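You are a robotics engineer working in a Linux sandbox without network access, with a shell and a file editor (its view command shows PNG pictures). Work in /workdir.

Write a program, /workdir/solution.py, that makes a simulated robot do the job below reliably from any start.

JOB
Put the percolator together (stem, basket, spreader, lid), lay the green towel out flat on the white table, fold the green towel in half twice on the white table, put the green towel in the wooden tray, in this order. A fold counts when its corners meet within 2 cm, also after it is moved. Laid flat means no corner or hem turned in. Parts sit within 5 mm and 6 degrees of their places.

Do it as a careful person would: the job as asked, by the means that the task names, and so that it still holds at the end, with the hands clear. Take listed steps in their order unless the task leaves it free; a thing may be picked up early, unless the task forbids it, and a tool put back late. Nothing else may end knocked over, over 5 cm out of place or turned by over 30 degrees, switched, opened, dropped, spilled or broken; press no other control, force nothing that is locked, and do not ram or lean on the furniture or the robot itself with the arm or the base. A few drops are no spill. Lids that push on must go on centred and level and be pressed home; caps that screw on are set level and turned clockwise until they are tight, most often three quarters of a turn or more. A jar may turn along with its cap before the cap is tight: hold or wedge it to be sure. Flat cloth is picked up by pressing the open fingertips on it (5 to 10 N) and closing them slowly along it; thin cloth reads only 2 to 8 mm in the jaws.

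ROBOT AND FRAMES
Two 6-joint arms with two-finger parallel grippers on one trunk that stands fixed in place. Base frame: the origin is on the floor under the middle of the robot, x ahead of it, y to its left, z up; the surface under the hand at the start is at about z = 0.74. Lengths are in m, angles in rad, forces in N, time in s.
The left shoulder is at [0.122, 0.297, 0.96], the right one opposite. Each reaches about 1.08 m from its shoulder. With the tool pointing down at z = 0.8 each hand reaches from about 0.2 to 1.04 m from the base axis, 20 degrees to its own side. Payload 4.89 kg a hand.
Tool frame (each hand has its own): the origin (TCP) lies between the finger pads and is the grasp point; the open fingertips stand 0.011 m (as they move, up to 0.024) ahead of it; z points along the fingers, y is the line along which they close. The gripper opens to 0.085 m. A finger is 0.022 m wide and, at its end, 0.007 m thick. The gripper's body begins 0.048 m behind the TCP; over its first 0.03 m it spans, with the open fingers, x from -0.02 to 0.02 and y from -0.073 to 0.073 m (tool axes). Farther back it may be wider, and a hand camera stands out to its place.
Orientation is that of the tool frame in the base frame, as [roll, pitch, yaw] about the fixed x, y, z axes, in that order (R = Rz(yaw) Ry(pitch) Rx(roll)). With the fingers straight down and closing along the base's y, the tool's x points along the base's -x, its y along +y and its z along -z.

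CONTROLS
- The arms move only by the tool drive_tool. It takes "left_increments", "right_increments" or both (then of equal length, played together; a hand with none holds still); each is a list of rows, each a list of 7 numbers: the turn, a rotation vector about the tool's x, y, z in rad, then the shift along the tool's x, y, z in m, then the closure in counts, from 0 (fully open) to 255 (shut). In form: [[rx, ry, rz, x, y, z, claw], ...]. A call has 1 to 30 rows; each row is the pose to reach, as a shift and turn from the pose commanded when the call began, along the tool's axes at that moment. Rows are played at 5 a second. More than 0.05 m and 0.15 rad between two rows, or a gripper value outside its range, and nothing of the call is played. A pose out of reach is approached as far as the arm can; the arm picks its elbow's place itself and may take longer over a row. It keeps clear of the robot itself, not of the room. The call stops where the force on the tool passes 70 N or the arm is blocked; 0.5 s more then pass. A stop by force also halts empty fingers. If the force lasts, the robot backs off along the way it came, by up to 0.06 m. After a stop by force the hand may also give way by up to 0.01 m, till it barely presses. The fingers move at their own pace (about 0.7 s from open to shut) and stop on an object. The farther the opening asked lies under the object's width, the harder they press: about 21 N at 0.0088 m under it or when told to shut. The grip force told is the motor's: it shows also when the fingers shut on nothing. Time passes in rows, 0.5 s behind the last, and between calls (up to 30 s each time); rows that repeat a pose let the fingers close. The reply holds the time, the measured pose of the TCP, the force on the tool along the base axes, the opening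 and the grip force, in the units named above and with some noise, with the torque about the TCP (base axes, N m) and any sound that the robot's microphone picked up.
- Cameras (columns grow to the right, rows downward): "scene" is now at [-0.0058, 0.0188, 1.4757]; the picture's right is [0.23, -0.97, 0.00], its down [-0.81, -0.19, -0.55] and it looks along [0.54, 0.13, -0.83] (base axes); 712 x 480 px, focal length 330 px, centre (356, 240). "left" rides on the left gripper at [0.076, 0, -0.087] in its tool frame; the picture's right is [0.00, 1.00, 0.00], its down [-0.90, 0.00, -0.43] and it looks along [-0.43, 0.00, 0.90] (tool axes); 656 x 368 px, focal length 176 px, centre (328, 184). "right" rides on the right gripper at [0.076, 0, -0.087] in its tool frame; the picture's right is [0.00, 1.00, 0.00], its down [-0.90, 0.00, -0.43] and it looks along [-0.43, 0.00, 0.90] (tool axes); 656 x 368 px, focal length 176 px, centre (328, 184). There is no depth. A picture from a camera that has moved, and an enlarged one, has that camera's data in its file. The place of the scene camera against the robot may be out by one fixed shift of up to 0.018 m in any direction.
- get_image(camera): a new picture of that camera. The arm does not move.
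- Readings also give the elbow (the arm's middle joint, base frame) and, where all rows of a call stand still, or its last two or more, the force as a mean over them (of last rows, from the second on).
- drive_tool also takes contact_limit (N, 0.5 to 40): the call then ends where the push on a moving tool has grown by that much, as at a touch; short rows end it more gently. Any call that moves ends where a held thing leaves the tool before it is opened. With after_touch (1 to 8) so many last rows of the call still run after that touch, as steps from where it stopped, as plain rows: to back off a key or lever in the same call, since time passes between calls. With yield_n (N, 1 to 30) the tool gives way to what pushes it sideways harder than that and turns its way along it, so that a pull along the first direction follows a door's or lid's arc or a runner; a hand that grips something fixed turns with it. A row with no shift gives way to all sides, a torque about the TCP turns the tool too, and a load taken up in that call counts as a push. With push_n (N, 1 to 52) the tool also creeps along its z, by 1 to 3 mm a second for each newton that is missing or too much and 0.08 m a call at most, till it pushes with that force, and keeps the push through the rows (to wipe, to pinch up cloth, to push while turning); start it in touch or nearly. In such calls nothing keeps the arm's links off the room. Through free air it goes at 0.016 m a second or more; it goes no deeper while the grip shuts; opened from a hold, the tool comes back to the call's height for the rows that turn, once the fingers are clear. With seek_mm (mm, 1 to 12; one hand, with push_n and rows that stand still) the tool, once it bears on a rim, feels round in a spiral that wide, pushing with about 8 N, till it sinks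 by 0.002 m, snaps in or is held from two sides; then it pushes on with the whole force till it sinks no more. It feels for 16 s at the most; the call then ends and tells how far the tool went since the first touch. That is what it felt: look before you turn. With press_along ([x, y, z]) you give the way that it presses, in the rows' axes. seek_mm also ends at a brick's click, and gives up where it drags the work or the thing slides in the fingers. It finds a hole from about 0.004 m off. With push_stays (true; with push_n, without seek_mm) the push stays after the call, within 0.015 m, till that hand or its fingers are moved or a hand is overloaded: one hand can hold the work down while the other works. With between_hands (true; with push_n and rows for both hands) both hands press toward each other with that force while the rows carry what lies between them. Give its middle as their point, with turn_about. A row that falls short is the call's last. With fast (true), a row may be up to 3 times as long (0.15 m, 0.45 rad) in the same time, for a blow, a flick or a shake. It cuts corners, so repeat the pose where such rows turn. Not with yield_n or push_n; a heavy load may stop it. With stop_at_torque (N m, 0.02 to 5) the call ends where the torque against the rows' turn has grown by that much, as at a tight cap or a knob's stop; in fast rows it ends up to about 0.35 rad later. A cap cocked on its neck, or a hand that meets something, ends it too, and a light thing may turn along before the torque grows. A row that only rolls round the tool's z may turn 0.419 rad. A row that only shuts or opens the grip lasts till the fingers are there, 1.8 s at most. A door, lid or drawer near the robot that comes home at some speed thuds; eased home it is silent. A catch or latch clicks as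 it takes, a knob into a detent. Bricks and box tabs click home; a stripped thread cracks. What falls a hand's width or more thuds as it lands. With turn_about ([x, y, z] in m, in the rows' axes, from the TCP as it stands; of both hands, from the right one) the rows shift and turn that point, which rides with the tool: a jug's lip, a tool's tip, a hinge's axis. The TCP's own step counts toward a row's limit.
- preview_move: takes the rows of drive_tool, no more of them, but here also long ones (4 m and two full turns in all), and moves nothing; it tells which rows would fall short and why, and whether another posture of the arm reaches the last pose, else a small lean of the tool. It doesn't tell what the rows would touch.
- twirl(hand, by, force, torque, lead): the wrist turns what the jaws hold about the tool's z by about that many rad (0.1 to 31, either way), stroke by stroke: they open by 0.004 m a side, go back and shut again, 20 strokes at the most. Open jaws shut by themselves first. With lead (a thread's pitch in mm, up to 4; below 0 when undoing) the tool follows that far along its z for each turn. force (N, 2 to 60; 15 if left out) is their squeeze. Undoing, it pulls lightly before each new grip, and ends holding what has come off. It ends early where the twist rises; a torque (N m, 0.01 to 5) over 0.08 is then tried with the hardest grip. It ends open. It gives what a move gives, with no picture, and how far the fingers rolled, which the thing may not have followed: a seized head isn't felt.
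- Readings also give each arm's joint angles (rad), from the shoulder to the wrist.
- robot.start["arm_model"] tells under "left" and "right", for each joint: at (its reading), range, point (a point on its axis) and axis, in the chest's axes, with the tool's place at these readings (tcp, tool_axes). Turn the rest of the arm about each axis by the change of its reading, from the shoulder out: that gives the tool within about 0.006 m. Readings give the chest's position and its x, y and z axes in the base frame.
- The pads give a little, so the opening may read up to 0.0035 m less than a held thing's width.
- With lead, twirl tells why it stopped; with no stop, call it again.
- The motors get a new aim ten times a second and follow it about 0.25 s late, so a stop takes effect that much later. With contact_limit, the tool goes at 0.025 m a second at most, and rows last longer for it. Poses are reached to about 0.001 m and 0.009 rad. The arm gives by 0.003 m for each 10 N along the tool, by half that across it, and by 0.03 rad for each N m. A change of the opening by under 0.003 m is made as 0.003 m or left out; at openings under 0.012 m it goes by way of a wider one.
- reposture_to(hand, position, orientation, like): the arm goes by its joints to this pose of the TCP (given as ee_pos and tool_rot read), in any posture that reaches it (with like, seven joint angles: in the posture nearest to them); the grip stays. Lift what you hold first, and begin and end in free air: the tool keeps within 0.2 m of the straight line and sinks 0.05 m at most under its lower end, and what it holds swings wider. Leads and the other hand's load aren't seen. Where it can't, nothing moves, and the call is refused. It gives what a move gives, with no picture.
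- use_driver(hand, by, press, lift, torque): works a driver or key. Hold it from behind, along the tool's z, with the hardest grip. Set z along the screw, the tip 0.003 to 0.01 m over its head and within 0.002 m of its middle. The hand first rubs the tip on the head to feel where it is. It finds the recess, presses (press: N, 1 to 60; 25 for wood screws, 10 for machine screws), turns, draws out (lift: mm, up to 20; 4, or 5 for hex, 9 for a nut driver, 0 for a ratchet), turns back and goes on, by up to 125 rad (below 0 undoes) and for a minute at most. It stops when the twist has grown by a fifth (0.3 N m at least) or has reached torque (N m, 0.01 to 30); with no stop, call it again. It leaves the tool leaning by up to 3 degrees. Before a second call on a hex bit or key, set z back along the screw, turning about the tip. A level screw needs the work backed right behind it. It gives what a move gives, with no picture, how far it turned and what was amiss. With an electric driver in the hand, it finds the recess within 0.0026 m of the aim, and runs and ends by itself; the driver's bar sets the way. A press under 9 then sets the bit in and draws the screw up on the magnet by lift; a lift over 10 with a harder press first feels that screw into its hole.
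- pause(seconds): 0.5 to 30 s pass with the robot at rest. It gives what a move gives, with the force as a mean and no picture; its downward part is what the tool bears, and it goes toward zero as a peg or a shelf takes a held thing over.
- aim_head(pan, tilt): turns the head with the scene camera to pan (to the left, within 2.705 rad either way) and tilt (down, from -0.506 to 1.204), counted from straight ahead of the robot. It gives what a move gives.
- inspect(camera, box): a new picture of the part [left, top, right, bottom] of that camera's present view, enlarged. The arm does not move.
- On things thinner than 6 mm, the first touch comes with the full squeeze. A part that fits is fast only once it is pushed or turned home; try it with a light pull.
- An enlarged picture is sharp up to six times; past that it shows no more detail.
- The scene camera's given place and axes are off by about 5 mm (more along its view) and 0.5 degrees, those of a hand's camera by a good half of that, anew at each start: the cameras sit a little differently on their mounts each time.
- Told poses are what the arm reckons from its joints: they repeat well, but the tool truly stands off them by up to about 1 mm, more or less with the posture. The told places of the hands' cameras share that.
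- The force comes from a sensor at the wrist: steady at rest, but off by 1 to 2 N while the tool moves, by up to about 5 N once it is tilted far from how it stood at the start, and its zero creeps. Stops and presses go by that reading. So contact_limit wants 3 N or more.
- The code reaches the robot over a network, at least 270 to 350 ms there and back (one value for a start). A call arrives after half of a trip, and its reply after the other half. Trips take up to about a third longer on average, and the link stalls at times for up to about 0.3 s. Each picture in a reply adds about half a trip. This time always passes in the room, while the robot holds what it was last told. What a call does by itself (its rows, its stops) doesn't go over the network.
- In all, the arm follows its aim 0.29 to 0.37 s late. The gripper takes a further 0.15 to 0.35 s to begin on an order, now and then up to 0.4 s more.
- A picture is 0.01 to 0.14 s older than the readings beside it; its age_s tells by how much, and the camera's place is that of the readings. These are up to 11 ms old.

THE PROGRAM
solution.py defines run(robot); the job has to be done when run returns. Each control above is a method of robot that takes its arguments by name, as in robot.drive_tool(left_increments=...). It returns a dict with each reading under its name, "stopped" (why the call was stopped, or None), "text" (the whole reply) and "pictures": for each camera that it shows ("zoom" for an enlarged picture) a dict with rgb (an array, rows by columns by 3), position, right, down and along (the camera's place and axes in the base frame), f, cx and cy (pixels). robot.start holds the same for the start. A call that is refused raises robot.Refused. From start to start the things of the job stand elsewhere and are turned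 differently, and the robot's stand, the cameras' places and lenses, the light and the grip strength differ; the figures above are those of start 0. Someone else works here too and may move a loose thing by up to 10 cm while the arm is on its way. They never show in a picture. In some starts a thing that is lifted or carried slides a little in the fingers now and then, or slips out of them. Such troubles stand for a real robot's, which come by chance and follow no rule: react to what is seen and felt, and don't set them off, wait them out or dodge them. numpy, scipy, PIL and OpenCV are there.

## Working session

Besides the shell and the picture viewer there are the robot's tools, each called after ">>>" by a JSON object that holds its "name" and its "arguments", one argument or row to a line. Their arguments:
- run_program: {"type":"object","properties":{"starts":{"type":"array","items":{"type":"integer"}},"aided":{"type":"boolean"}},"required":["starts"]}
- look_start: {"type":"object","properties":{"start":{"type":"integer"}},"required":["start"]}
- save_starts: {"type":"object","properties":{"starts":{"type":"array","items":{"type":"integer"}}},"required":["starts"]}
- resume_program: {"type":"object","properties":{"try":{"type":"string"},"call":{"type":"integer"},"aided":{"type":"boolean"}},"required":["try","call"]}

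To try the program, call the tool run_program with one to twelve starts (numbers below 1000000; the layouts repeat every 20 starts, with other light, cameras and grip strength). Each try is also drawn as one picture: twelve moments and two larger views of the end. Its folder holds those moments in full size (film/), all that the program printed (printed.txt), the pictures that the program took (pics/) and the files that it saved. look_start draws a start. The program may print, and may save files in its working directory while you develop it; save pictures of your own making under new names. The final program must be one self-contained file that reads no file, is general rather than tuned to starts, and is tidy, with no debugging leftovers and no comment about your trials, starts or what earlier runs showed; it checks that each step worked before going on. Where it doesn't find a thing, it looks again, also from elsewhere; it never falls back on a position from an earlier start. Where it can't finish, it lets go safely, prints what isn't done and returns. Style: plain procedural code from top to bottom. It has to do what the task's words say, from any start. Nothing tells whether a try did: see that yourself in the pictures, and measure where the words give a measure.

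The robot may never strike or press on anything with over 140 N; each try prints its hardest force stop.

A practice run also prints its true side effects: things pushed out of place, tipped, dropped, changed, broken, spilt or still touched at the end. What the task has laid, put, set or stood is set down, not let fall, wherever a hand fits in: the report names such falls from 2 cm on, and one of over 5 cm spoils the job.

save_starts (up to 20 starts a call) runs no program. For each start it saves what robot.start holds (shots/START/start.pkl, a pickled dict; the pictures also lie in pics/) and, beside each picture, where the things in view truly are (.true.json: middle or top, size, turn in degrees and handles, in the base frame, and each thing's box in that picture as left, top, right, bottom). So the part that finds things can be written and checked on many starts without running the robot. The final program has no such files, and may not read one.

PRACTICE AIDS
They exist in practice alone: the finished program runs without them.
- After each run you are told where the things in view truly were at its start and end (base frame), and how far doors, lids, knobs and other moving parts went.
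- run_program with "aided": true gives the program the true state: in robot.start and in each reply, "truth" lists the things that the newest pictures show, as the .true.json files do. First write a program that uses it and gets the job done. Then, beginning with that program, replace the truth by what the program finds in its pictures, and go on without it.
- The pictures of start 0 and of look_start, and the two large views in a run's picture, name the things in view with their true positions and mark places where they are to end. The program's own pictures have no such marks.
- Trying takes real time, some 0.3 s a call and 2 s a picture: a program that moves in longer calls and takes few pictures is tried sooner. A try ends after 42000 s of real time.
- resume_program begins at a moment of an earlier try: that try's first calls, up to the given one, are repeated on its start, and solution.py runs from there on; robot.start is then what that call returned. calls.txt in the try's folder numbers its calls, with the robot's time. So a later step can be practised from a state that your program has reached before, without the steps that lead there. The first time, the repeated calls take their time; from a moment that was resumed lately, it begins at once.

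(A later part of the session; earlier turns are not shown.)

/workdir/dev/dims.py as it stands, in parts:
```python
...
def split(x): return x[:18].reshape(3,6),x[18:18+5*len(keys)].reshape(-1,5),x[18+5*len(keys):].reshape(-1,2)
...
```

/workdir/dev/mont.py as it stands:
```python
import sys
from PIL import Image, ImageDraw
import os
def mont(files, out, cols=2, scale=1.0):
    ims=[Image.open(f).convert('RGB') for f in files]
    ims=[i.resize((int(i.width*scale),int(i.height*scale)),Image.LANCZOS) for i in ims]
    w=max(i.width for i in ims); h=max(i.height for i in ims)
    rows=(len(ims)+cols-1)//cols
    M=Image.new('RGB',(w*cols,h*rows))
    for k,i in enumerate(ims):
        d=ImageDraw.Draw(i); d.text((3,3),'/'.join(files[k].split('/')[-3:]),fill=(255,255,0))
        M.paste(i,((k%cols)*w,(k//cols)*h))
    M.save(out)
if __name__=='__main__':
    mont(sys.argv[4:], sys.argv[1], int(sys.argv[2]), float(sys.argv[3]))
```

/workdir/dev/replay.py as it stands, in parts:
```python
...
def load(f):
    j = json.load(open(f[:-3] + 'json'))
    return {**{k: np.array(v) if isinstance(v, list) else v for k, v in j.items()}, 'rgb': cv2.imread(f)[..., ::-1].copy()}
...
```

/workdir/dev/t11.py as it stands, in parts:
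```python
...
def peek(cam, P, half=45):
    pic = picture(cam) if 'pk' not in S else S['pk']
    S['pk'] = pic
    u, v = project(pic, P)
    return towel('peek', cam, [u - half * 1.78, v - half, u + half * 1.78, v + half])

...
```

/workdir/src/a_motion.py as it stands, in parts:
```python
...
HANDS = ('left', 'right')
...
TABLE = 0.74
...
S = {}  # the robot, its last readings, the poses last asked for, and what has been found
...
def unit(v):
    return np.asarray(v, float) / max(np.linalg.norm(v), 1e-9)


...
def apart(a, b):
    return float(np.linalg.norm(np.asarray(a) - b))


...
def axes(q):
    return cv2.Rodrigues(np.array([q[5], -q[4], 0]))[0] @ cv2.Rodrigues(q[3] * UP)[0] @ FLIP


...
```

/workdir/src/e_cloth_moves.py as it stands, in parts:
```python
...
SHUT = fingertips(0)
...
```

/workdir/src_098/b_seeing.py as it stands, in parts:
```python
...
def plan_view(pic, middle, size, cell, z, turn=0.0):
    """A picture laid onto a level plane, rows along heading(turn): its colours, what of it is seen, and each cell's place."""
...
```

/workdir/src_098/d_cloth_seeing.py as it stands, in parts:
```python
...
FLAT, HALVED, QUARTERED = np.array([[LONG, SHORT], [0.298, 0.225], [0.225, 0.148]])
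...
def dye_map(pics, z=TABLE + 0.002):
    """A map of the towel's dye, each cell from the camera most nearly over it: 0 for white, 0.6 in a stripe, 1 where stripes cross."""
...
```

View /workdir/tmp/a.png

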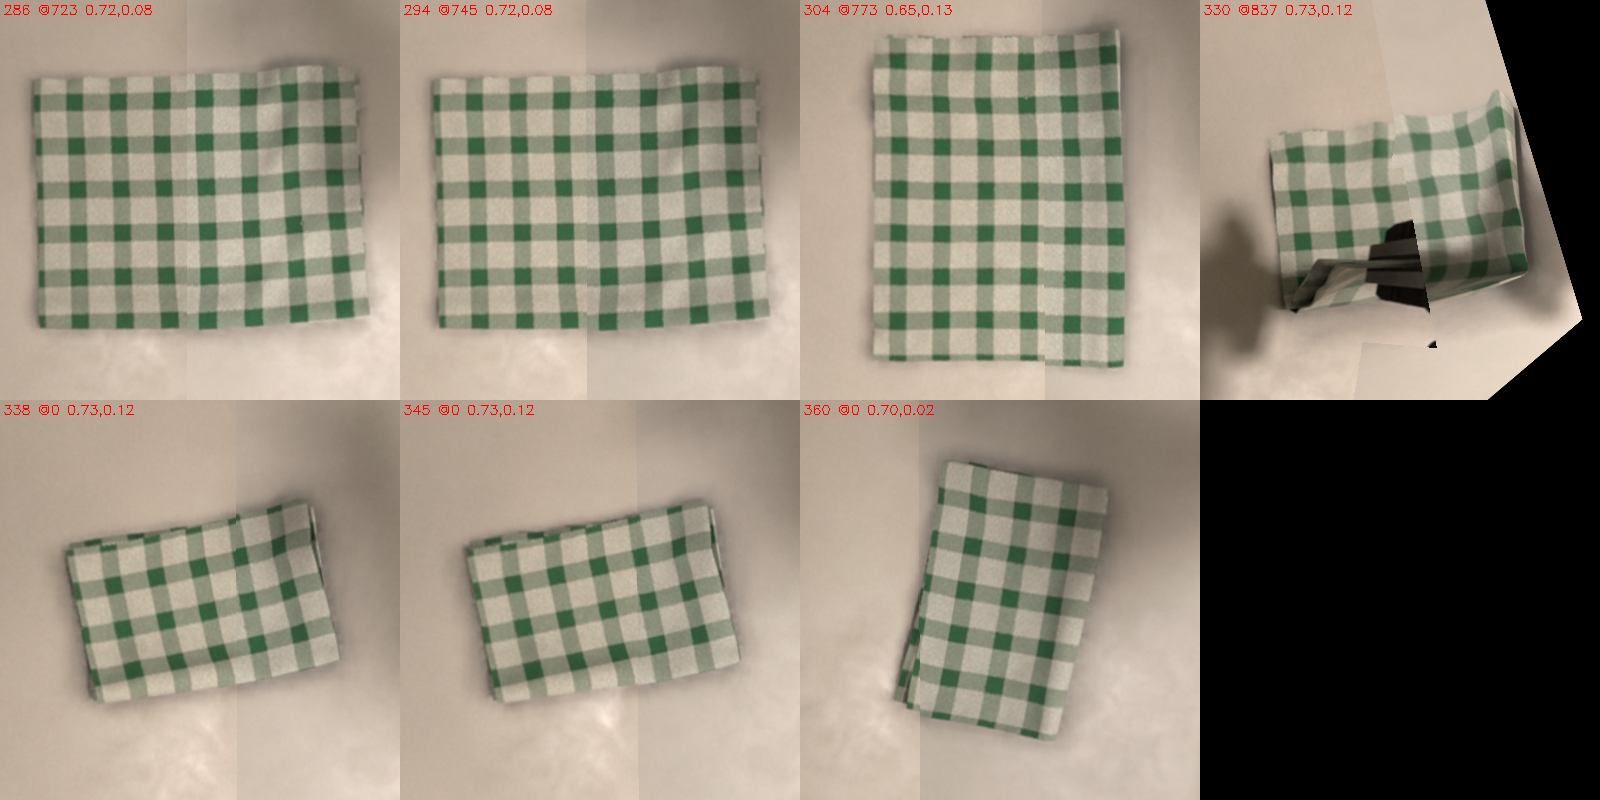

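```bash
cd /workdir && cat dev/errs.py; for r in 099_start193 099_start195 098_start171; do echo == $r; awk '/FLAT/{p=1} p{print} /TURN OVER/{if(p)exit}' runs/$r/log.txt | cut -c1-190; done
```

```text
"""corner offsets from FR: (along the towel's length, outward; across, outward)"""
import sys,glob,re
import numpy as np
A=[]
for r in sys.argv[1:]:
  for d in sorted(glob.glob('/workdir/runs/%s_*'%r)):
    st={}; prev=''
    L=open(d+'/log.txt').read().splitlines()
    for i,l in enumerate(L):
        m=re.search(r'(\S+) +(\[\[.*\]\]) open',l)
        if m:
            c=np.array(eval(m[2]),float); tag=m[1]
            if tag=='FLAT':
                near=np.argsort(c[:,0]); N=sorted(near[:2],key=lambda i:c[i,1]); F=sorted(near[2:],key=lambda i:c[i,1]); order=[F[0],N[0],N[1],F[1]]; st={'o':order}
            if not st: continue
            c=c[order]
            if 'h' not in st and i+1<len(L) and 'TURN OVER' in L[i+1]:
                v=c[0,:2]-c[3,:2]; v/=np.linalg.norm(v); u=np.array([-v[1],v[0]])
                st['h']=[(c[1]-c[0])[:2]@u,(c[1]-c[0])[:2]@v,(c[2]-c[3])[:2]@u,-(c[2]-c[3])[:2]@v]
            if tag=='traced' and 'h' in st and 'v' not in st and np.linalg.norm(c[0]-c[3])>250:
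                v=c[0,:2]-c[3,:2]; st['v']=v/np.linalg.norm(v)
            if tag=='FOLDED':
                v=st['v']; u=np.array([-v[1],v[0]])
                f=[[(c[k]-c[0])[:2]@w for k in (1,2,3)] for w in (u,v)]
                mo=[x for x in L[:i] if ' more ' in x][-1]; mo=re.findall(r'\[ ?(-?[\d.]+)',mo)
                print(d[-12:],''.join(map(str,order)),'half R %3d %3d L %3d %3d'%tuple(np.round(st['h'])),'| NR,NL,FL along %3d %3d %3d across %3d %3d %3d'%tuple(np.round(f[0]+f[1])),'z',c[1:,2]-c[0,2],'max %d'%max(np.linalg.norm(c[a]-c[b]) for a in range(4) for b in range(4)),mo)
                A.append(st['h']+f[0]+f[1]); st={}
print(np.mean(A,0).round(1),np.std(A,0).round(1))
== 099_start193
232  534/1396 FLAT [[957,282,741],[505,251,741],[520,-45,741],[969,-12,741]] open 0.990 top 0.749 d01,02,03,12,13,23 (453 545 294 296 533 450)
237  548/1406   still there 0.986 0.999
239  552/1412     press 7.400 (right 0.400 7.300 0.7634)
241  558/1432   pinched (right [ 0.5337 -0.0079  0.7698  3.1861] 0.0020 28)
245  570/1476   pinched (left [ 0.5134  0.2225  0.7659 -1.5263] 0.0020 29) (right [0.5316 0.0031 0.7843 3.1861] 0.0020 29)
246  570/1478     peek18 traced [[943,280,741],[507,233,771],[515,-13,762],[964,-13,742]] open 0.950 top 0.771 d01,02,03,12,13,23 (439 519 293 246 519 449)
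253  592/1583   pinched (left [ 0.5134  0.2225  0.7769 -1.5263] 0.0015 29) (right [ 0.5238 -0.0122  0.7659  1.6153] 0.0020 29)
254  592/1586     peek19 traced [[943,280,741],[508,233,781],[524,-54,757],[964,-13,742]] open 0.970 top 0.781 d01,02,03,12,13,23 (439 536 293 288 519 442)
257  598/1629   far end #59 [0.816  0.1199] 0.082 0.053 0.929 (0.430 0.431) (0.133 -0.102)
257  598/1629     truth [[802,268,741],[541,234,951],[559,-52,943],[821,-25,741]] open 0.610 top 0.951 d01,02,03,12,13,23 (336 449 293 286 435 331)
259  604/1670     peek20 down [[805,267,741],[786,261,783],[825,-7,765],[821,-25,745]] open 0.490 top 0.783 d01,02,03,12,13,23 (46 275 292 271 290 27)
264  616/1690   pack #62 [297. 292. 225. 225.] fill 0.980
264  616/1690     truth [[806,267,741],[809,267,743],[833,-16,741],[822,-26,741]] open 0.500 top 0.757 d01,02,03,12,13,23 (3 284 293 284 293 14)
267  627/1704     peek21 smoothed [[806,267,741],[809,267,743],[832,-20,741],[822,-26,741]] open 0.500 top 0.757 d01,02,03,12,13,23 (3 288 293 287 293 11)
270  638/1718     peek22 smoothed [[806,267,741],[809,267,743],[832,-20,741],[822,-26,741]] open 0.500 top 0.757 d01,02,03,12,13,23 (3 288 293 287 293 11)
274  646/1725   pack #66 [297. 292. 225. 224.] fill 0.978
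274  646/1725     truth [[806,267,741],[809,267,743],[832,-20,741],[822,-26,741]] open 0.500 top 0.757 d01,02,03,12,13,23 (3 288 293 287 293 11)
274  646/1725 TURN OVER -0.062 [0.7079 0.1145] -1.498
== 099_start195
233  538/1389 FLAT [[968,217,741],[513,211,741],[516,-86,741],[967,-72,746]] open 0.990 top 0.747 d01,02,03,12,13,23 (455 544 289 297 535 451)
238  552/1399   still there 0.997 0.999
240  556/1405     press 7.800 (right 0.800 8.600 0.7628)
242  565/1441   pinched (right [ 0.5295 -0.052   0.7656  3.1439] 0.0028 12)
246  577/1493   pinched (left [ 0.5204  0.1802  0.7659 -1.5685] 0.0016 33) (right [ 0.5293 -0.0398  0.7843  3.1439] 0.0024 11)
247  577/1495     peek18 traced [[952,216,741],[513,190,772],[513,-48,751],[954,-77,746]] open 0.930 top 0.773 d01,02,03,12,13,23 (440 512 293 238 516 441)
254  599/1590   pinched (left [ 0.5204  0.1802  0.7769 -1.5685] 0.0016 33) (right [ 0.5209 -0.0548  0.7659  1.5731] 0.0020 31)
255  599/1592     peek19 traced [[952,215,741],[513,190,783],[513,-92,752],[954,-77,746]] open 0.960 top 0.783 d01,02,03,12,13,23 (441 535 292 283 516 441)
258  606/1632   far end #59 [0.816  0.0653] 0.042 0.010 0.925 (0.427 0.429) (0.133 -0.101)
258  606/1632     truth [[810,212,741],[547,191,954],[533,-92,940],[815,-77,746]] open 0.610 top 0.954 d01,02,03,12,13,23 (339 456 289 283 432 342)
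260  612/1668     peek20 down [[812,211,741],[791,208,786],[814,-69,769],[814,-78,747]] open 0.490 top 0.786 d01,02,03,12,13,23 (49 281 289 278 289 23)
265  623/1689   pack #62 [295. 289. 225. 222.] fill 0.980
265  623/1689     truth [[812,211,741],[815,212,744],[826,-73,742],[816,-79,741]] open 0.500 top 0.758 d01,02,03,12,13,23 (4 284 290 285 291 11)
268  634/1702     peek21 smoothed [[812,211,741],[815,212,744],[826,-73,742],[816,-79,741]] open 0.500 top 0.758 d01,02,03,12,13,23 (4 284 290 285 291 11)
271  645/1715     peek22 smoothed [[813,211,741],[815,212,744],[826,-73,742],[816,-79,741]] open 0.500 top 0.758 d01,02,03,12,13,23 (3 284 290 285 291 11)
275  653/1723   pack #66 [295. 289. 227. 222.] fill 0.978
275  653/1723     truth [[813,211,741],[815,212,744],[826,-73,742],[816,-79,741]] open 0.500 top 0.758 d01,02,03,12,13,23 (3 284 290 285 291 11)
275  653/1723 TURN OVER -0.050 [0.707  0.0638] -1.535
== 098_start171
254  596/1577 FLAT [[942,173,741],[490,165,746],[492,-129,741],[940,-121,743]] open 0.990 top 0.750 d01,02,03,12,13,23 (452 541 294 294 533 448)
259  610/1587   still there 0.998 0.993
263  624/1636   pinched (right [ 0.5052 -0.0946  0.7657  3.1487] 0.0029 10)
267  636/1685   pinched (left [ 0.4943  0.1363  0.7659 -1.5637] 0.0016 30) (right [ 0.5043 -0.0836  0.7843  3.1487] 0.0029 10)
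268  636/1687     peek18 traced [[931,174,741],[492,147,769],[492,-105,741],[938,-121,743]] open 0.960 top 0.773 d01,02,03,12,13,23 (440 520 295 253 520 446)
275  657/1792   pinched (left [ 0.4943  0.1363  0.7769 -1.5637] 0.0016 30) (right [ 0.496  -0.0987  0.7659  1.5779] 0.0016 30)
276  657/1794     peek19 traced [[931,174,741],[492,147,780],[499,-144,760],[938,-121,743]] open 0.980 top 0.780 d01,02,03,12,13,23 (441 536 295 291 521 439)
279  663/1835   far end #68 [0.7935 0.0226] 0.049 0.019 0.938 (0.430 0.433) (0.135 -0.100)
279  663/1835     truth [[787,170,741],[523,148,951],[524,-145,940],[793,-124,743]] open 0.610 top 0.951 d01,02,03,12,13,23 (338 456 294 293 436 334)
281  670/1879     peek20 down [[792,169,741],[770,168,783],[793,-119,769],[794,-125,744]] open 0.490 top 0.783 d01,02,03,12,13,23 (47 289 294 288 296 25)
286  682/1901   pack #71 [298. 291. 227. 222.] fill 0.973
286  682/1901     truth [[792,169,741],[793,172,746],[803,-120,742],[794,-125,742]] open 0.500 top 0.757 d01,02,03,12,13,23 (5 289 294 292 297 10)
289  693/1915     peek21 smoothed [[792,169,741],[793,172,746],[803,-120,742],[794,-125,742]] open 0.500 top 0.757 d01,02,03,12,13,23 (5 289 294 292 297 10)
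292  703/1930     peek22 smoothed [[792,169,741],[793,172,745],[803,-120,742],[794,-125,742]] open 0.500 top 0.757 d01,02,03,12,13,23 (5 289 294 292 297 10)
296  711/1938   pack #75 [299. 293. 227. 221.] fill 0.975
296  711/1938     truth [[792,169,741],[793,172,745],[803,-120,742],[794,-125,742]] open 0.500 top 0.757 d01,02,03,12,13,23 (5 289 294 292 297 10)
296  711/1938 TURN OVER -0.053 [0.6855 0.0222] -1.539
```

```bash
cd /workdir && cat > dev/tails.py <<'EOF'
"""fold 1: tails (hand to corner: outward sideways, outward along) at traced; offsets after release"""
import sys,glob,re
import numpy as np
rows=[]
for r in sys.argv[1:]:
  for d in sorted(glob.glob('/workdir/runs/%s_*'%r)):
    L=open(d+'/log.txt').read().splitlines(); st=None
    for i,l in enumerate(L):
        m=re.search(r'(\S+) +(\[\[.*\]\]) open',l)
        if not m: continue
        c=np.array(eval(m[2]),float); tag=m[1]
        if tag=='FLAT':
            near=np.argsort(c[:,0]); N=sorted(near[:2],key=lambda i:c[i,1]); F=sorted(near[2:],key=lambda i:c[i,1]); order=[F[0],N[0],N[1],F[1]]; st={'flat':c[order]}
        if not st: continue
        c=c[order]
        v=c[0,:2]-c[3,:2]; v/=np.linalg.norm(v); u=np.array([-v[1],v[0]])
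        if tag=='traced':
            H=[1000*np.array(list(map(float,x.split()))[:3]) for x in re.findall(r'\[([^\]]*)\]',L[i-1])]
            st['t']=[(c[1]-H[1])[:2]@v,-(c[1]-H[1])[:2]@u,-(c[2]-H[0])[:2]@v,-(c[2]-H[0])[:2]@u]
        if tag=='down': st['d']=[(c[1]-c[0])[:2]@u,(c[1]-c[0])[:2]@v,c[1,2]-740,(c[2]-c[3])[:2]@u,-(c[2]-c[3])[:2]@v,c[2,2]-740]
        if i+1<len(L) and 'TURN OVER' in L[i+1]:
            h=[(c[1]-c[0])[:2]@u,(c[1]-c[0])[:2]@v,(c[2]-c[3])[:2]@u,-(c[2]-c[3])[:2]@v]
            f=st['flat']
            rows.append((h[0],d[-12:]+' '+''.join(map(str,order))+' len R %d L %d far %d near %d'%tuple(np.linalg.norm(f[a]-f[b]) for a,b in((0,1),(2,3),(0,3),(1,2)))+' tails R %3d %3d L %3d %3d'%tuple(st['t'])+' down R %3d %3d z%d L %3d %3d z%d'%tuple(st['d'])+' half R %3d %3d L %3d %3d'%tuple(np.round(h)))); st=None
for _,s in sorted(rows): print(s)
EOF
python3 dev/tails.py 097 098 099
```

```text
097_start143 3210 len R 454 L 449 far 291 near 289 tails R  27  -4 L  25 -10 down R -19   2 z28 L -12  -8 z28 half R  -5   2 L  -2  -3
099_start188 0123 len R 456 L 451 far 289 near 296 tails R  28  -1 L  29  -4 down R -24  -2 z36 L -18   2 z31 half R  -4   1 L  -3   3
097_start141 3210 len R 450 L 453 far 288 near 294 tails R  27  -5 L  28   1 down R -19   5 z31 L -22  -2 z34 half R  -3   6 L   1  -2
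097_start148 3210 len R 454 L 450 far 289 near 293 tails R  22  -2 L  24   0 down R -29   8 z33 L -32  -7 z29 half R  -2   7 L  -9 -12
098_start164 3210 len R 452 L 451 far 294 near 297 tails R  43   0 L  10   2 down R -10   0 z30 L -23  -9 z43 half R  -2   3 L  -1  -4
099_start181 3210 len R 452 L 451 far 294 near 294 tails R  35  -3 L  22   1 down R -13   4 z32 L -23  -5 z36 half R  -1   5 L   3  -5
099_start190 3210 len R 453 L 451 far 295 near 294 tails R  44  -6 L  10   3 down R  -3   0 z23 L -20 -10 z43 half R  -1   6 L   4  -6
097_start158 3210 len R 452 L 449 far 296 near 296 tails R  27  -2 L  27   0 down R -21   5 z31 L -15  -9 z39 half R  -1   5 L   4  -7
098_start160 0123 len R 454 L 452 far 292 near 287 tails R  28  -7 L  25  -2 down R -14  -3 z37 L -20  -2 z37 half R  -1   2 L   0  -1
098_start172 0123 len R 453 L 455 far 289 near 294 tails R  39   8 L  14  10 down R -15  -2 z40 L -33   5 z55 half R  -1  -3 L   0   7
099_start180 3210 len R 450 L 452 far 290 near 296 tails R  32  -4 L  26   0 down R -17  -1 z32 L -30   3 z36 half R  -1   1 L  -9   5
098_start162 3210 len R 454 L 452 far 293 near 294 tails R  31  -2 L  22   1 down R -16   0 z33 L -25  -1 z40 half R  -1   2 L  -4   1
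099_start198 1032 len R 449 L 443 far 287 near 288 tails R  45   0 L   0  -8 down R -16   2 z30 L -28 -10 z27 half R  -1   2 L -12  -6
098_start168 0123 len R 444 L 458 far 295 near 297 tails R  27   1 L  29  -3 down R -23  -5 z40 L -19   1 z35 half R  -1  -3 L   1   3
099_start194 0123 len R 450 L 448 far 291 near 288 tails R  44   6 L   4   5 down R -18  -2 z33 L -19  -3 z47 half R   0  -3 L   5  -1
098_start169 3210 len R 449 L 450 far 291 near 292 tails R  41  -3 L   6   4 down R  -8  -6 z25 L -24 -10 z44 half R   1  -2 L  -7  -2
098_start168 3210 len R 454 L 456 far 291 near 297 tails R  27  11 L   6   6 down R -43 -10 z35 L -25  -6 z45 half R   2  -4 L  -1  -2
099_start185 3210 len R 451 L 455 far 294 near 296 tails R  46  -3 L   8   5 down R  -3  -3 z27 L -22  -6 z43 half R   2   2 L   1  -2
097_start140 3210 len R 449 L 454 far 292 near 295 tails R  16   0 L  39   0 down R -22   0 z38 L -25   1 z36 half R   2   0 L  -6   4
099_start199 1032 len R 449 L 445 far 291 near 287 tails R  31  10 L  11   0 down R -13  -3 z31 L -25  -2 z38 half R   2   1 L  -5   3
097_start153 1032 len R 450 L 452 far 289 near 289 tails R  12   0 L  27  -4 down R -19   3 z39 L -49 -19 z25 half R   2   3 L -16 -11
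099_start192 3210 len R 453 L 447 far 291 near 291 tails R  44  -1 L   6   4 down R  -5   6 z29 L -23 -12 z44 half R   3   9 L  -2  -4
097_start149 0123 len R 452 L 452 far 289 near 295 tails R  27  -7 L  31   3 down R  -7   4 z30 L -17   1 z34 half R   3   4 L   1   1
099_start197 3210 len R 454 L 448 far 291 near 295 tails R  30   0 L  23   1 down R -16  -1 z35 L -25  -3 z42 half R   3   0 L  -3   3
098_start166 3210 len R 453 L 452 far 294 near 292 tails R  48  -3 L   6   7 down R -12   0 z35 L -25  -7 z47 half R   4   5 L  -1  -5
098_start168 1032 len R 449 L 453 far 288 near 295 tails R  30   0 L  25  -2 down R -14   6 z35 L -21  -3 z37 half R   4   4 L   2   1
098_start167 3210 len R 453 L 454 far 293 near 295 tails R  43   8 L   8   7 down R -12   1 z39 L -34  -7 z50 half R   4   2 L   1  -2
097_start159 3210 len R 453 L 447 far 292 near 294 tails R  11   3 L  27   0 down R -21  -1 z43 L -36 -14 z34 half R   4   2 L -11 -15
098_start176 3210 len R 453 L 448 far 292 near 295 tails R  44  -6 L  10   6 down R  -5   0 z30 L -22  -8 z47 half R   5   2 L   2  -2
097_start154 0123 len R 451 L 450 far 290 near 294 tails R  23 -10 L  30   2 down R  -9  -5 z32 L -16   4 z35 half R   5  -2 L   2   5
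097_start145 3210 len R 450 L 449 far 288 near 288 tails R   8   1 L  43  -5 down R -15   1 z42 L  -4   0 z24 half R   5   3 L  -1  -3
098_start173 3210 len R 449 L 447 far 292 near 290 tails R  46  -3 L   8   2 down R   0  -5 z30 L -23  -1 z44 half R   8  -4 L  -4   4
097_start150 3210 len R 453 L 455 far 296 near 294 tails R   9   5 L  40   3 down R -21  -6 z44 L -33  -1 z43 half R   8  -4 L  -7   2
098_start163 3210 len R 453 L 454 far 295 near 296 tails R  45  -4 L   9   7 down R  -2  -3 z31 L -19  -6 z47 half R   8   0 L   4  -2
098_start171 3210 len R 448 L 452 far 294 near 294 tails R  45  -1 L  10   2 down R   0  -6 z29 L -22   0 z43 half R   9  -5 L   1   3
099_start195 3210 len R 451 L 455 far 289 near 297 tails R  37   8 L   9   7 down R   0  -8 z29 L -21  -2 z46 half R  10  -6 L   2   1
099_start193 3210 len R 450 L 453 far 294 near 296 tails R  41   2 L  10   4 down R   4 -17 z25 L -19  -4 z43 half R  10  -5 L   3   0
```

```bash
cd /workdir && cat > tmp/pk.py <<'EOF'
import sys,re
out=[]
for r in sys.argv[1:]:
    d='/workdir/runs/%s_start%s'%tuple(r.split('_')); L=open(d+'/log.txt').read().splitlines()
    i=[k for k,l in enumerate(L) if ' FLAT ' in l][-1]
    ps=[re.search(r'peek(\d+) traced',l)[1] for l in L[i:] if ' traced ' in l][:4]
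    out+=['%s/peek%s_traced.png'%(d,p) for p in (ps[0],ps[1],ps[3])]
print(' '.join(out))
EOF
python3 dev/mont.py tmp/a.png 3 0.7 $(python3 tmp/pk.py 099_193 099_188 099_198 099_180)
```

```text
(no output)
```

View /workdir/tmp/a.png

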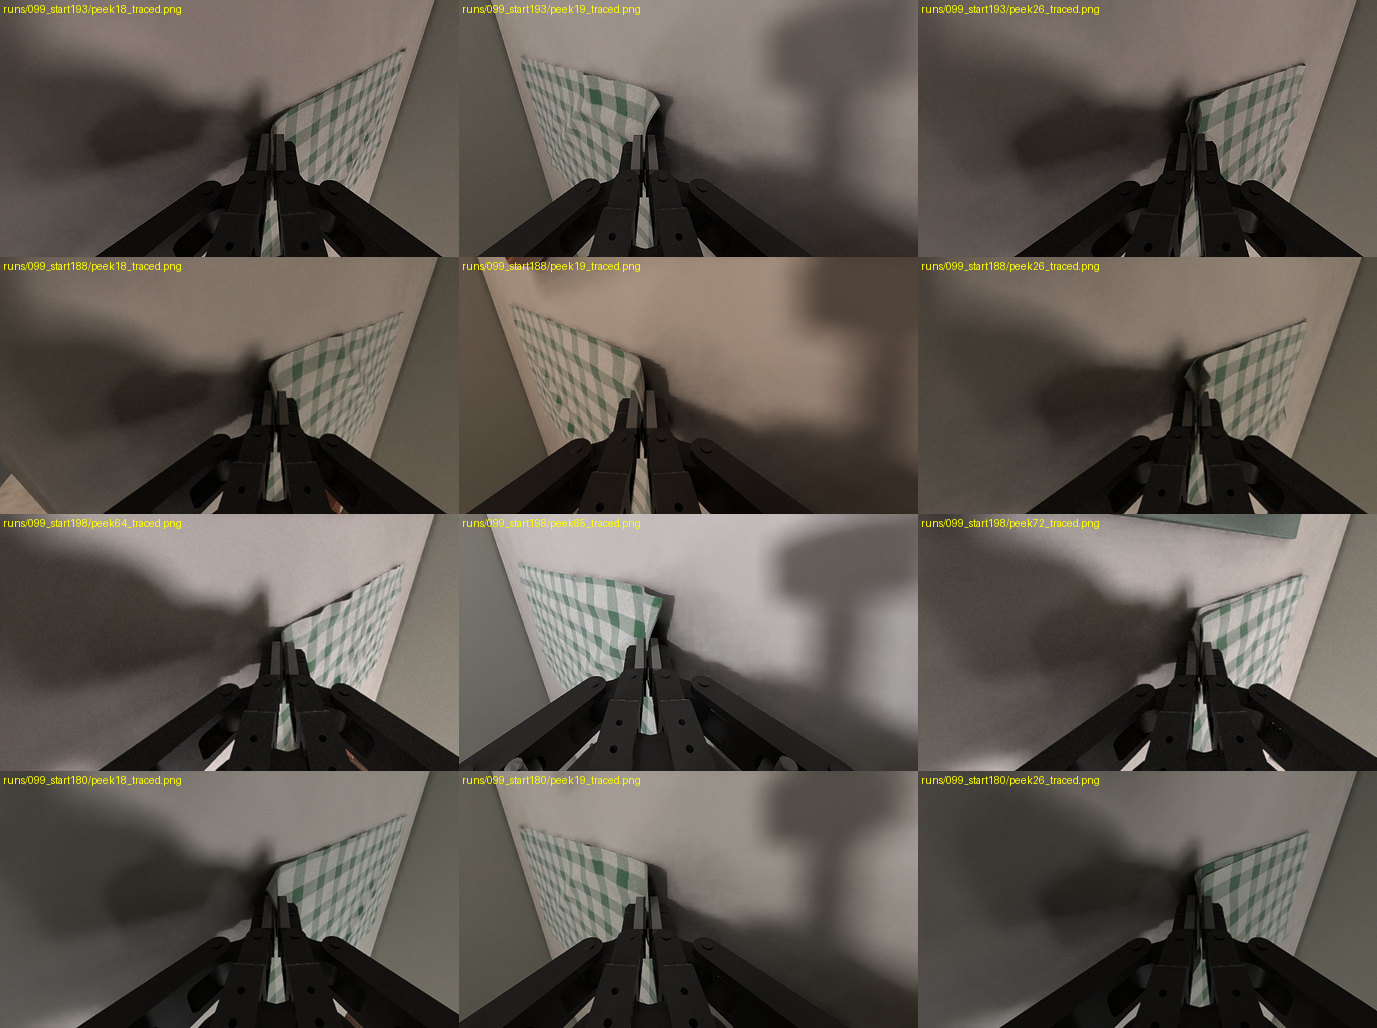

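```bash
cd /workdir && cat > dev/tail2.py <<'EOF'
import sys,glob,re,pickle
src = ''.join(open(f).read() for f in sorted(glob.glob('/workdir/src/[a-z]_*.py')))
exec(src)
out=[]
for r in sys.argv[1:]:
  for d in sorted(glob.glob('/workdir/runs/%s_*'%r)):
    L=open(d+'/log.txt').read().splitlines(); shots={}
    for f in glob.glob(d+'/shot*.pkl'):
        s=pickle.load(open(f,'rb')); shots[s['call']]=s
    k=None
    for i,l in enumerate(L):
        if ' FLAT ' in l: k=0
        if ' LOOK ' in l: k=None
        if ' traced ' in l and k is not None:
            k+=1
            if k not in (1,2,4): continue
            s=shots[int(l.split()[0])]; S.update(s['S']); hand='right' if k==2 else 'left'
            q=s['asked'][hand]; R=axes(q); t=q[:3]+SHUT*R[:,2]; along=unit(R[:2,0]); inward=unit(R[:2,2])
            C=np.array(s['truth']['green towel']['own_corners']); C=C[np.linalg.norm(C-t,axis=1)<0.08]
            if not len(C): continue
            est=[]
            for z,lo,hi in((0.004,0.0,0.03),(0.004,0.02,0.06),(0.008,-0.01,0.04),(0.004,0.04,0.09)):
                P=dye_map([s['pic']],TABLE+z)['points']-t[:2]; P=P[(P@inward>lo)&(P@inward<hi)]
                est.append(1000*(P@along).max() if len(P) else -99)
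            true=1000*((C[:,:2]-t[:2])@along)
            out.append((k,true.max(),d[-12:],np.round(true),np.round(est)))
for o in sorted(out,key=lambda o:o[:2]): print(o[0],*o[2:])
EOF
python3 dev/tail2.py 098 099
```

```text
1 099_start198 [1.] [-99 -99 -99 -99]
1 099_start194 [4.] [ 9.  6. 11.  6.]
1 099_start192 [5.] [-99 -99 -99 -99]
1 098_start166 [6.] [-99 -99 -99 -99]
1 098_start169 [7.] [-99 -99 -99 -99]
1 098_start168 [7.] [-99 -99 -99 -99]
1 098_start163 [8.] [-99 -99 -99 -99]
1 098_start173 [9.] [-99 -99 -99 -99]
1 099_start185 [9.] [-99 -99 -99 -99]
1 098_start167 [9.] [-99 -99 -99 -99]
1 099_start195 [10.] [-99 -99 -99 -99]
1 099_start190 [10.] [-99 -99 -99 -99]
1 099_start199 [11.] [-99 -99 -99 -99]
1 098_start171 [11.] [-99 -99 -99 -99]
1 099_start193 [11.] [-99 -99 -99 -99]
1 098_start176 [11.] [-99 -99 -99 -99]
1 098_start164 [11.] [-99 -99 -99 -99]
1 098_start172 [14.] [-99 -99 -99 -99]
1 099_start181 [22.] [28. 30. 32. 31.]
1 099_start197 [23.] [-99 -99 -99 -99]
1 098_start162 [23.] [ 30.  30. -99.  30.]
1 098_start160 [25.] [19. 20. 28. 22.]
1 098_start168 [25.] [26. 30. 31. 30.]
1 099_start180 [26.] [30. 30. 32. 30.]
1 098_start168 [29.] [ 27.  28. -99.  25.]
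1 099_start188 [29.] [-99 -99 -99 -99]
2 098_start168 [27.] [35. 35. 36. 34.]
2 098_start168 [27.] [31. 35. 34. 36.]
2 098_start160 [28.] [-99 -99 -99 -99]
2 099_start188 [28.] [-99 -99 -99 -99]
2 099_start197 [30.] [30. 30. 33. 30.]
2 098_start168 [31.] [-99 -99 -99 -99]
2 098_start162 [31.] [31. 31. 33. 29.]
2 099_start199 [32.] [41. 39. 42. 39.]
2 099_start180 [32.] [29. 31. 33. 29.]
2 099_start181 [35.] [33. 33. 35. 33.]
2 099_start195 [37.] [36. 36. 40. 36.]
2 098_start172 [40.] [38. 42. 40. 42.]
2 098_start169 [42.] [34. 36. 37. 33.]
2 099_start193 [42.] [39. 39. 41. 37.]
2 098_start164 [44.] [30. 40. 42. 40.]
2 098_start167 [44.] [40. 40. 40. 39.]
2 098_start176 [44.] [27. 27. 29. 25.]
2 099_start190 [44.] [30. 42. 44. 42.]
2 099_start192 [45.] [40. 40. 42. 38.]
2 099_start194 [45.] [46. 47. 48. 48.]
2 098_start163 [45.] [32. 40. 42. 40.]
2 099_start198 [45.] [45. 44. 47. 44.]
2 098_start171 [45.] [42. 42. 44. 42.]
2 099_start185 [46.] [41. 38. 42. 38.]
2 098_start173 [46.] [42. 42. 44. 39.]
2 098_start166 [49.] [38. 23. 40. 32.]
4 098_start163 [19. 21.] [-99 -99 -99 -99]
4 098_start164 [22. 21.] [-99 -99 -99 -99]
4 098_start168 [21. 22.] [-99 -99 -99 -99]
4 098_start167 [19. 22.] [-99 -99 -99 -99]
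4 098_start169 [23. 20.] [ 29.  29. -99.  29.]
4 099_start180 [24. 17.] [28. 27. 31. 27.]
4 099_start181 [21. 24.] [ 24.  27. -99.  27.]
4 098_start166 [23. 24.] [27. 27. 29. 27.]
4 098_start176 [24. 23.] [-99 -99 -99 -99]
4 098_start168 [24. 25.] [-99 -99 -99 -99]
4 099_start190 [23. 25.] [ 28.  30. -99.  30.]
4 099_start194 [25. 25.] [27. 27. 29. 26.]
4 098_start173 [25. 18.] [-99 -99 -99 -99]
4 098_start171 [26. 24.] [ 29.  28. -99.  26.]
4 099_start197 [26. 20.] [-99 -99 -99 -99]
4 099_start199 [26. 20.] [ 28.  29. -99.  29.]
4 098_start162 [26. 22.] [29. 30. 32. 30.]
4 099_start195 [25. 26.] [27. 27. 31. 26.]
4 099_start185 [27. 24.] [29. 28. 31. 27.]
4 098_start172 [25. 27.] [ 27.  26. -99.  26.]
4 099_start192 [27. 24.] [29. 29. 31. 29.]
4 099_start188 [26. 27.] [-99 -99 -99 -99]
4 099_start198 [27. 13.] [29. 30. 32. 30.]
4 099_start193 [28. 28.] [ 31.  30. -99.  28.]
4 098_start168 [28. 25.] [-99 -99 -99 -99]
```

```bash
cd /workdir && cat > tmp/t2.py <<'EOF'
import sys,glob,re,pickle
src = ''.join(open(f).read() for f in sorted(glob.glob('/workdir/src/[a-z]_*.py')))
exec(src)
data=[]
for r in ('097','098','099'):
  for d in sorted(glob.glob('/workdir/runs/%s_*'%r)):
    L=open(d+'/log.txt').read().splitlines(); shots={}
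    for f in glob.glob(d+'/shot*.pkl'):
        s=pickle.load(open(f,'rb')); shots[s['call']]=s
    k=None
    for i,l in enumerate(L):
        if ' FLAT ' in l: k=0
        if ' LOOK ' in l: k=10
        if ' traced ' in l and k is not None:
            k+=1
            if k in (1,2,4,11,12) and int(l.split()[0]) in shots:
                s=shots[int(l.split()[0])]
                hand=min(HANDS,key=lambda h:apart(s['asked'][h][:3],s['pic']['position']))
                data.append((d[-12:],k,hand,s))
pickle.dump(data,open('tmp/traced.pkl','wb')); print(len(data))
ims=[]
for name,k,hand,s in [x for x in data if x[0][:3]=='099' and x[1] in(1,2)][:12]:
    S.update(s['S']); q=s['asked'][hand]; R=axes(q); t=q[:3]+SHUT*R[:,2]
    rgb,seen,xy=plan_view(s['pic'],t[:2]+[0.08,0],(0.26,0.26),0.001,TABLE+0.004)
    r,g,b=np.log(rgb+6).transpose(2,0,1); hue=1.6*g-r-0.6*b; hue-=np.median(hue[seen])
    ims.append(np.vstack([np.clip(rgb*1.5*(0.4+0.6*seen[...,None]),0,255)[::-1,::-1,::-1],np.dstack([np.clip(60+hue*300,0,255)*seen]*3)[::-1,::-1]]))
cv2.imwrite('tmp/a.png',np.vstack([np.hstack(ims[:6]),np.hstack(ims[6:])]))
EOF
python3 tmp/t2.py
```

```text
190[ WARN:0@5.743] global loadsave.cpp:1063 imwrite_ Unsupported depth image for selected encoder is fallbacked to CV_8U.
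```

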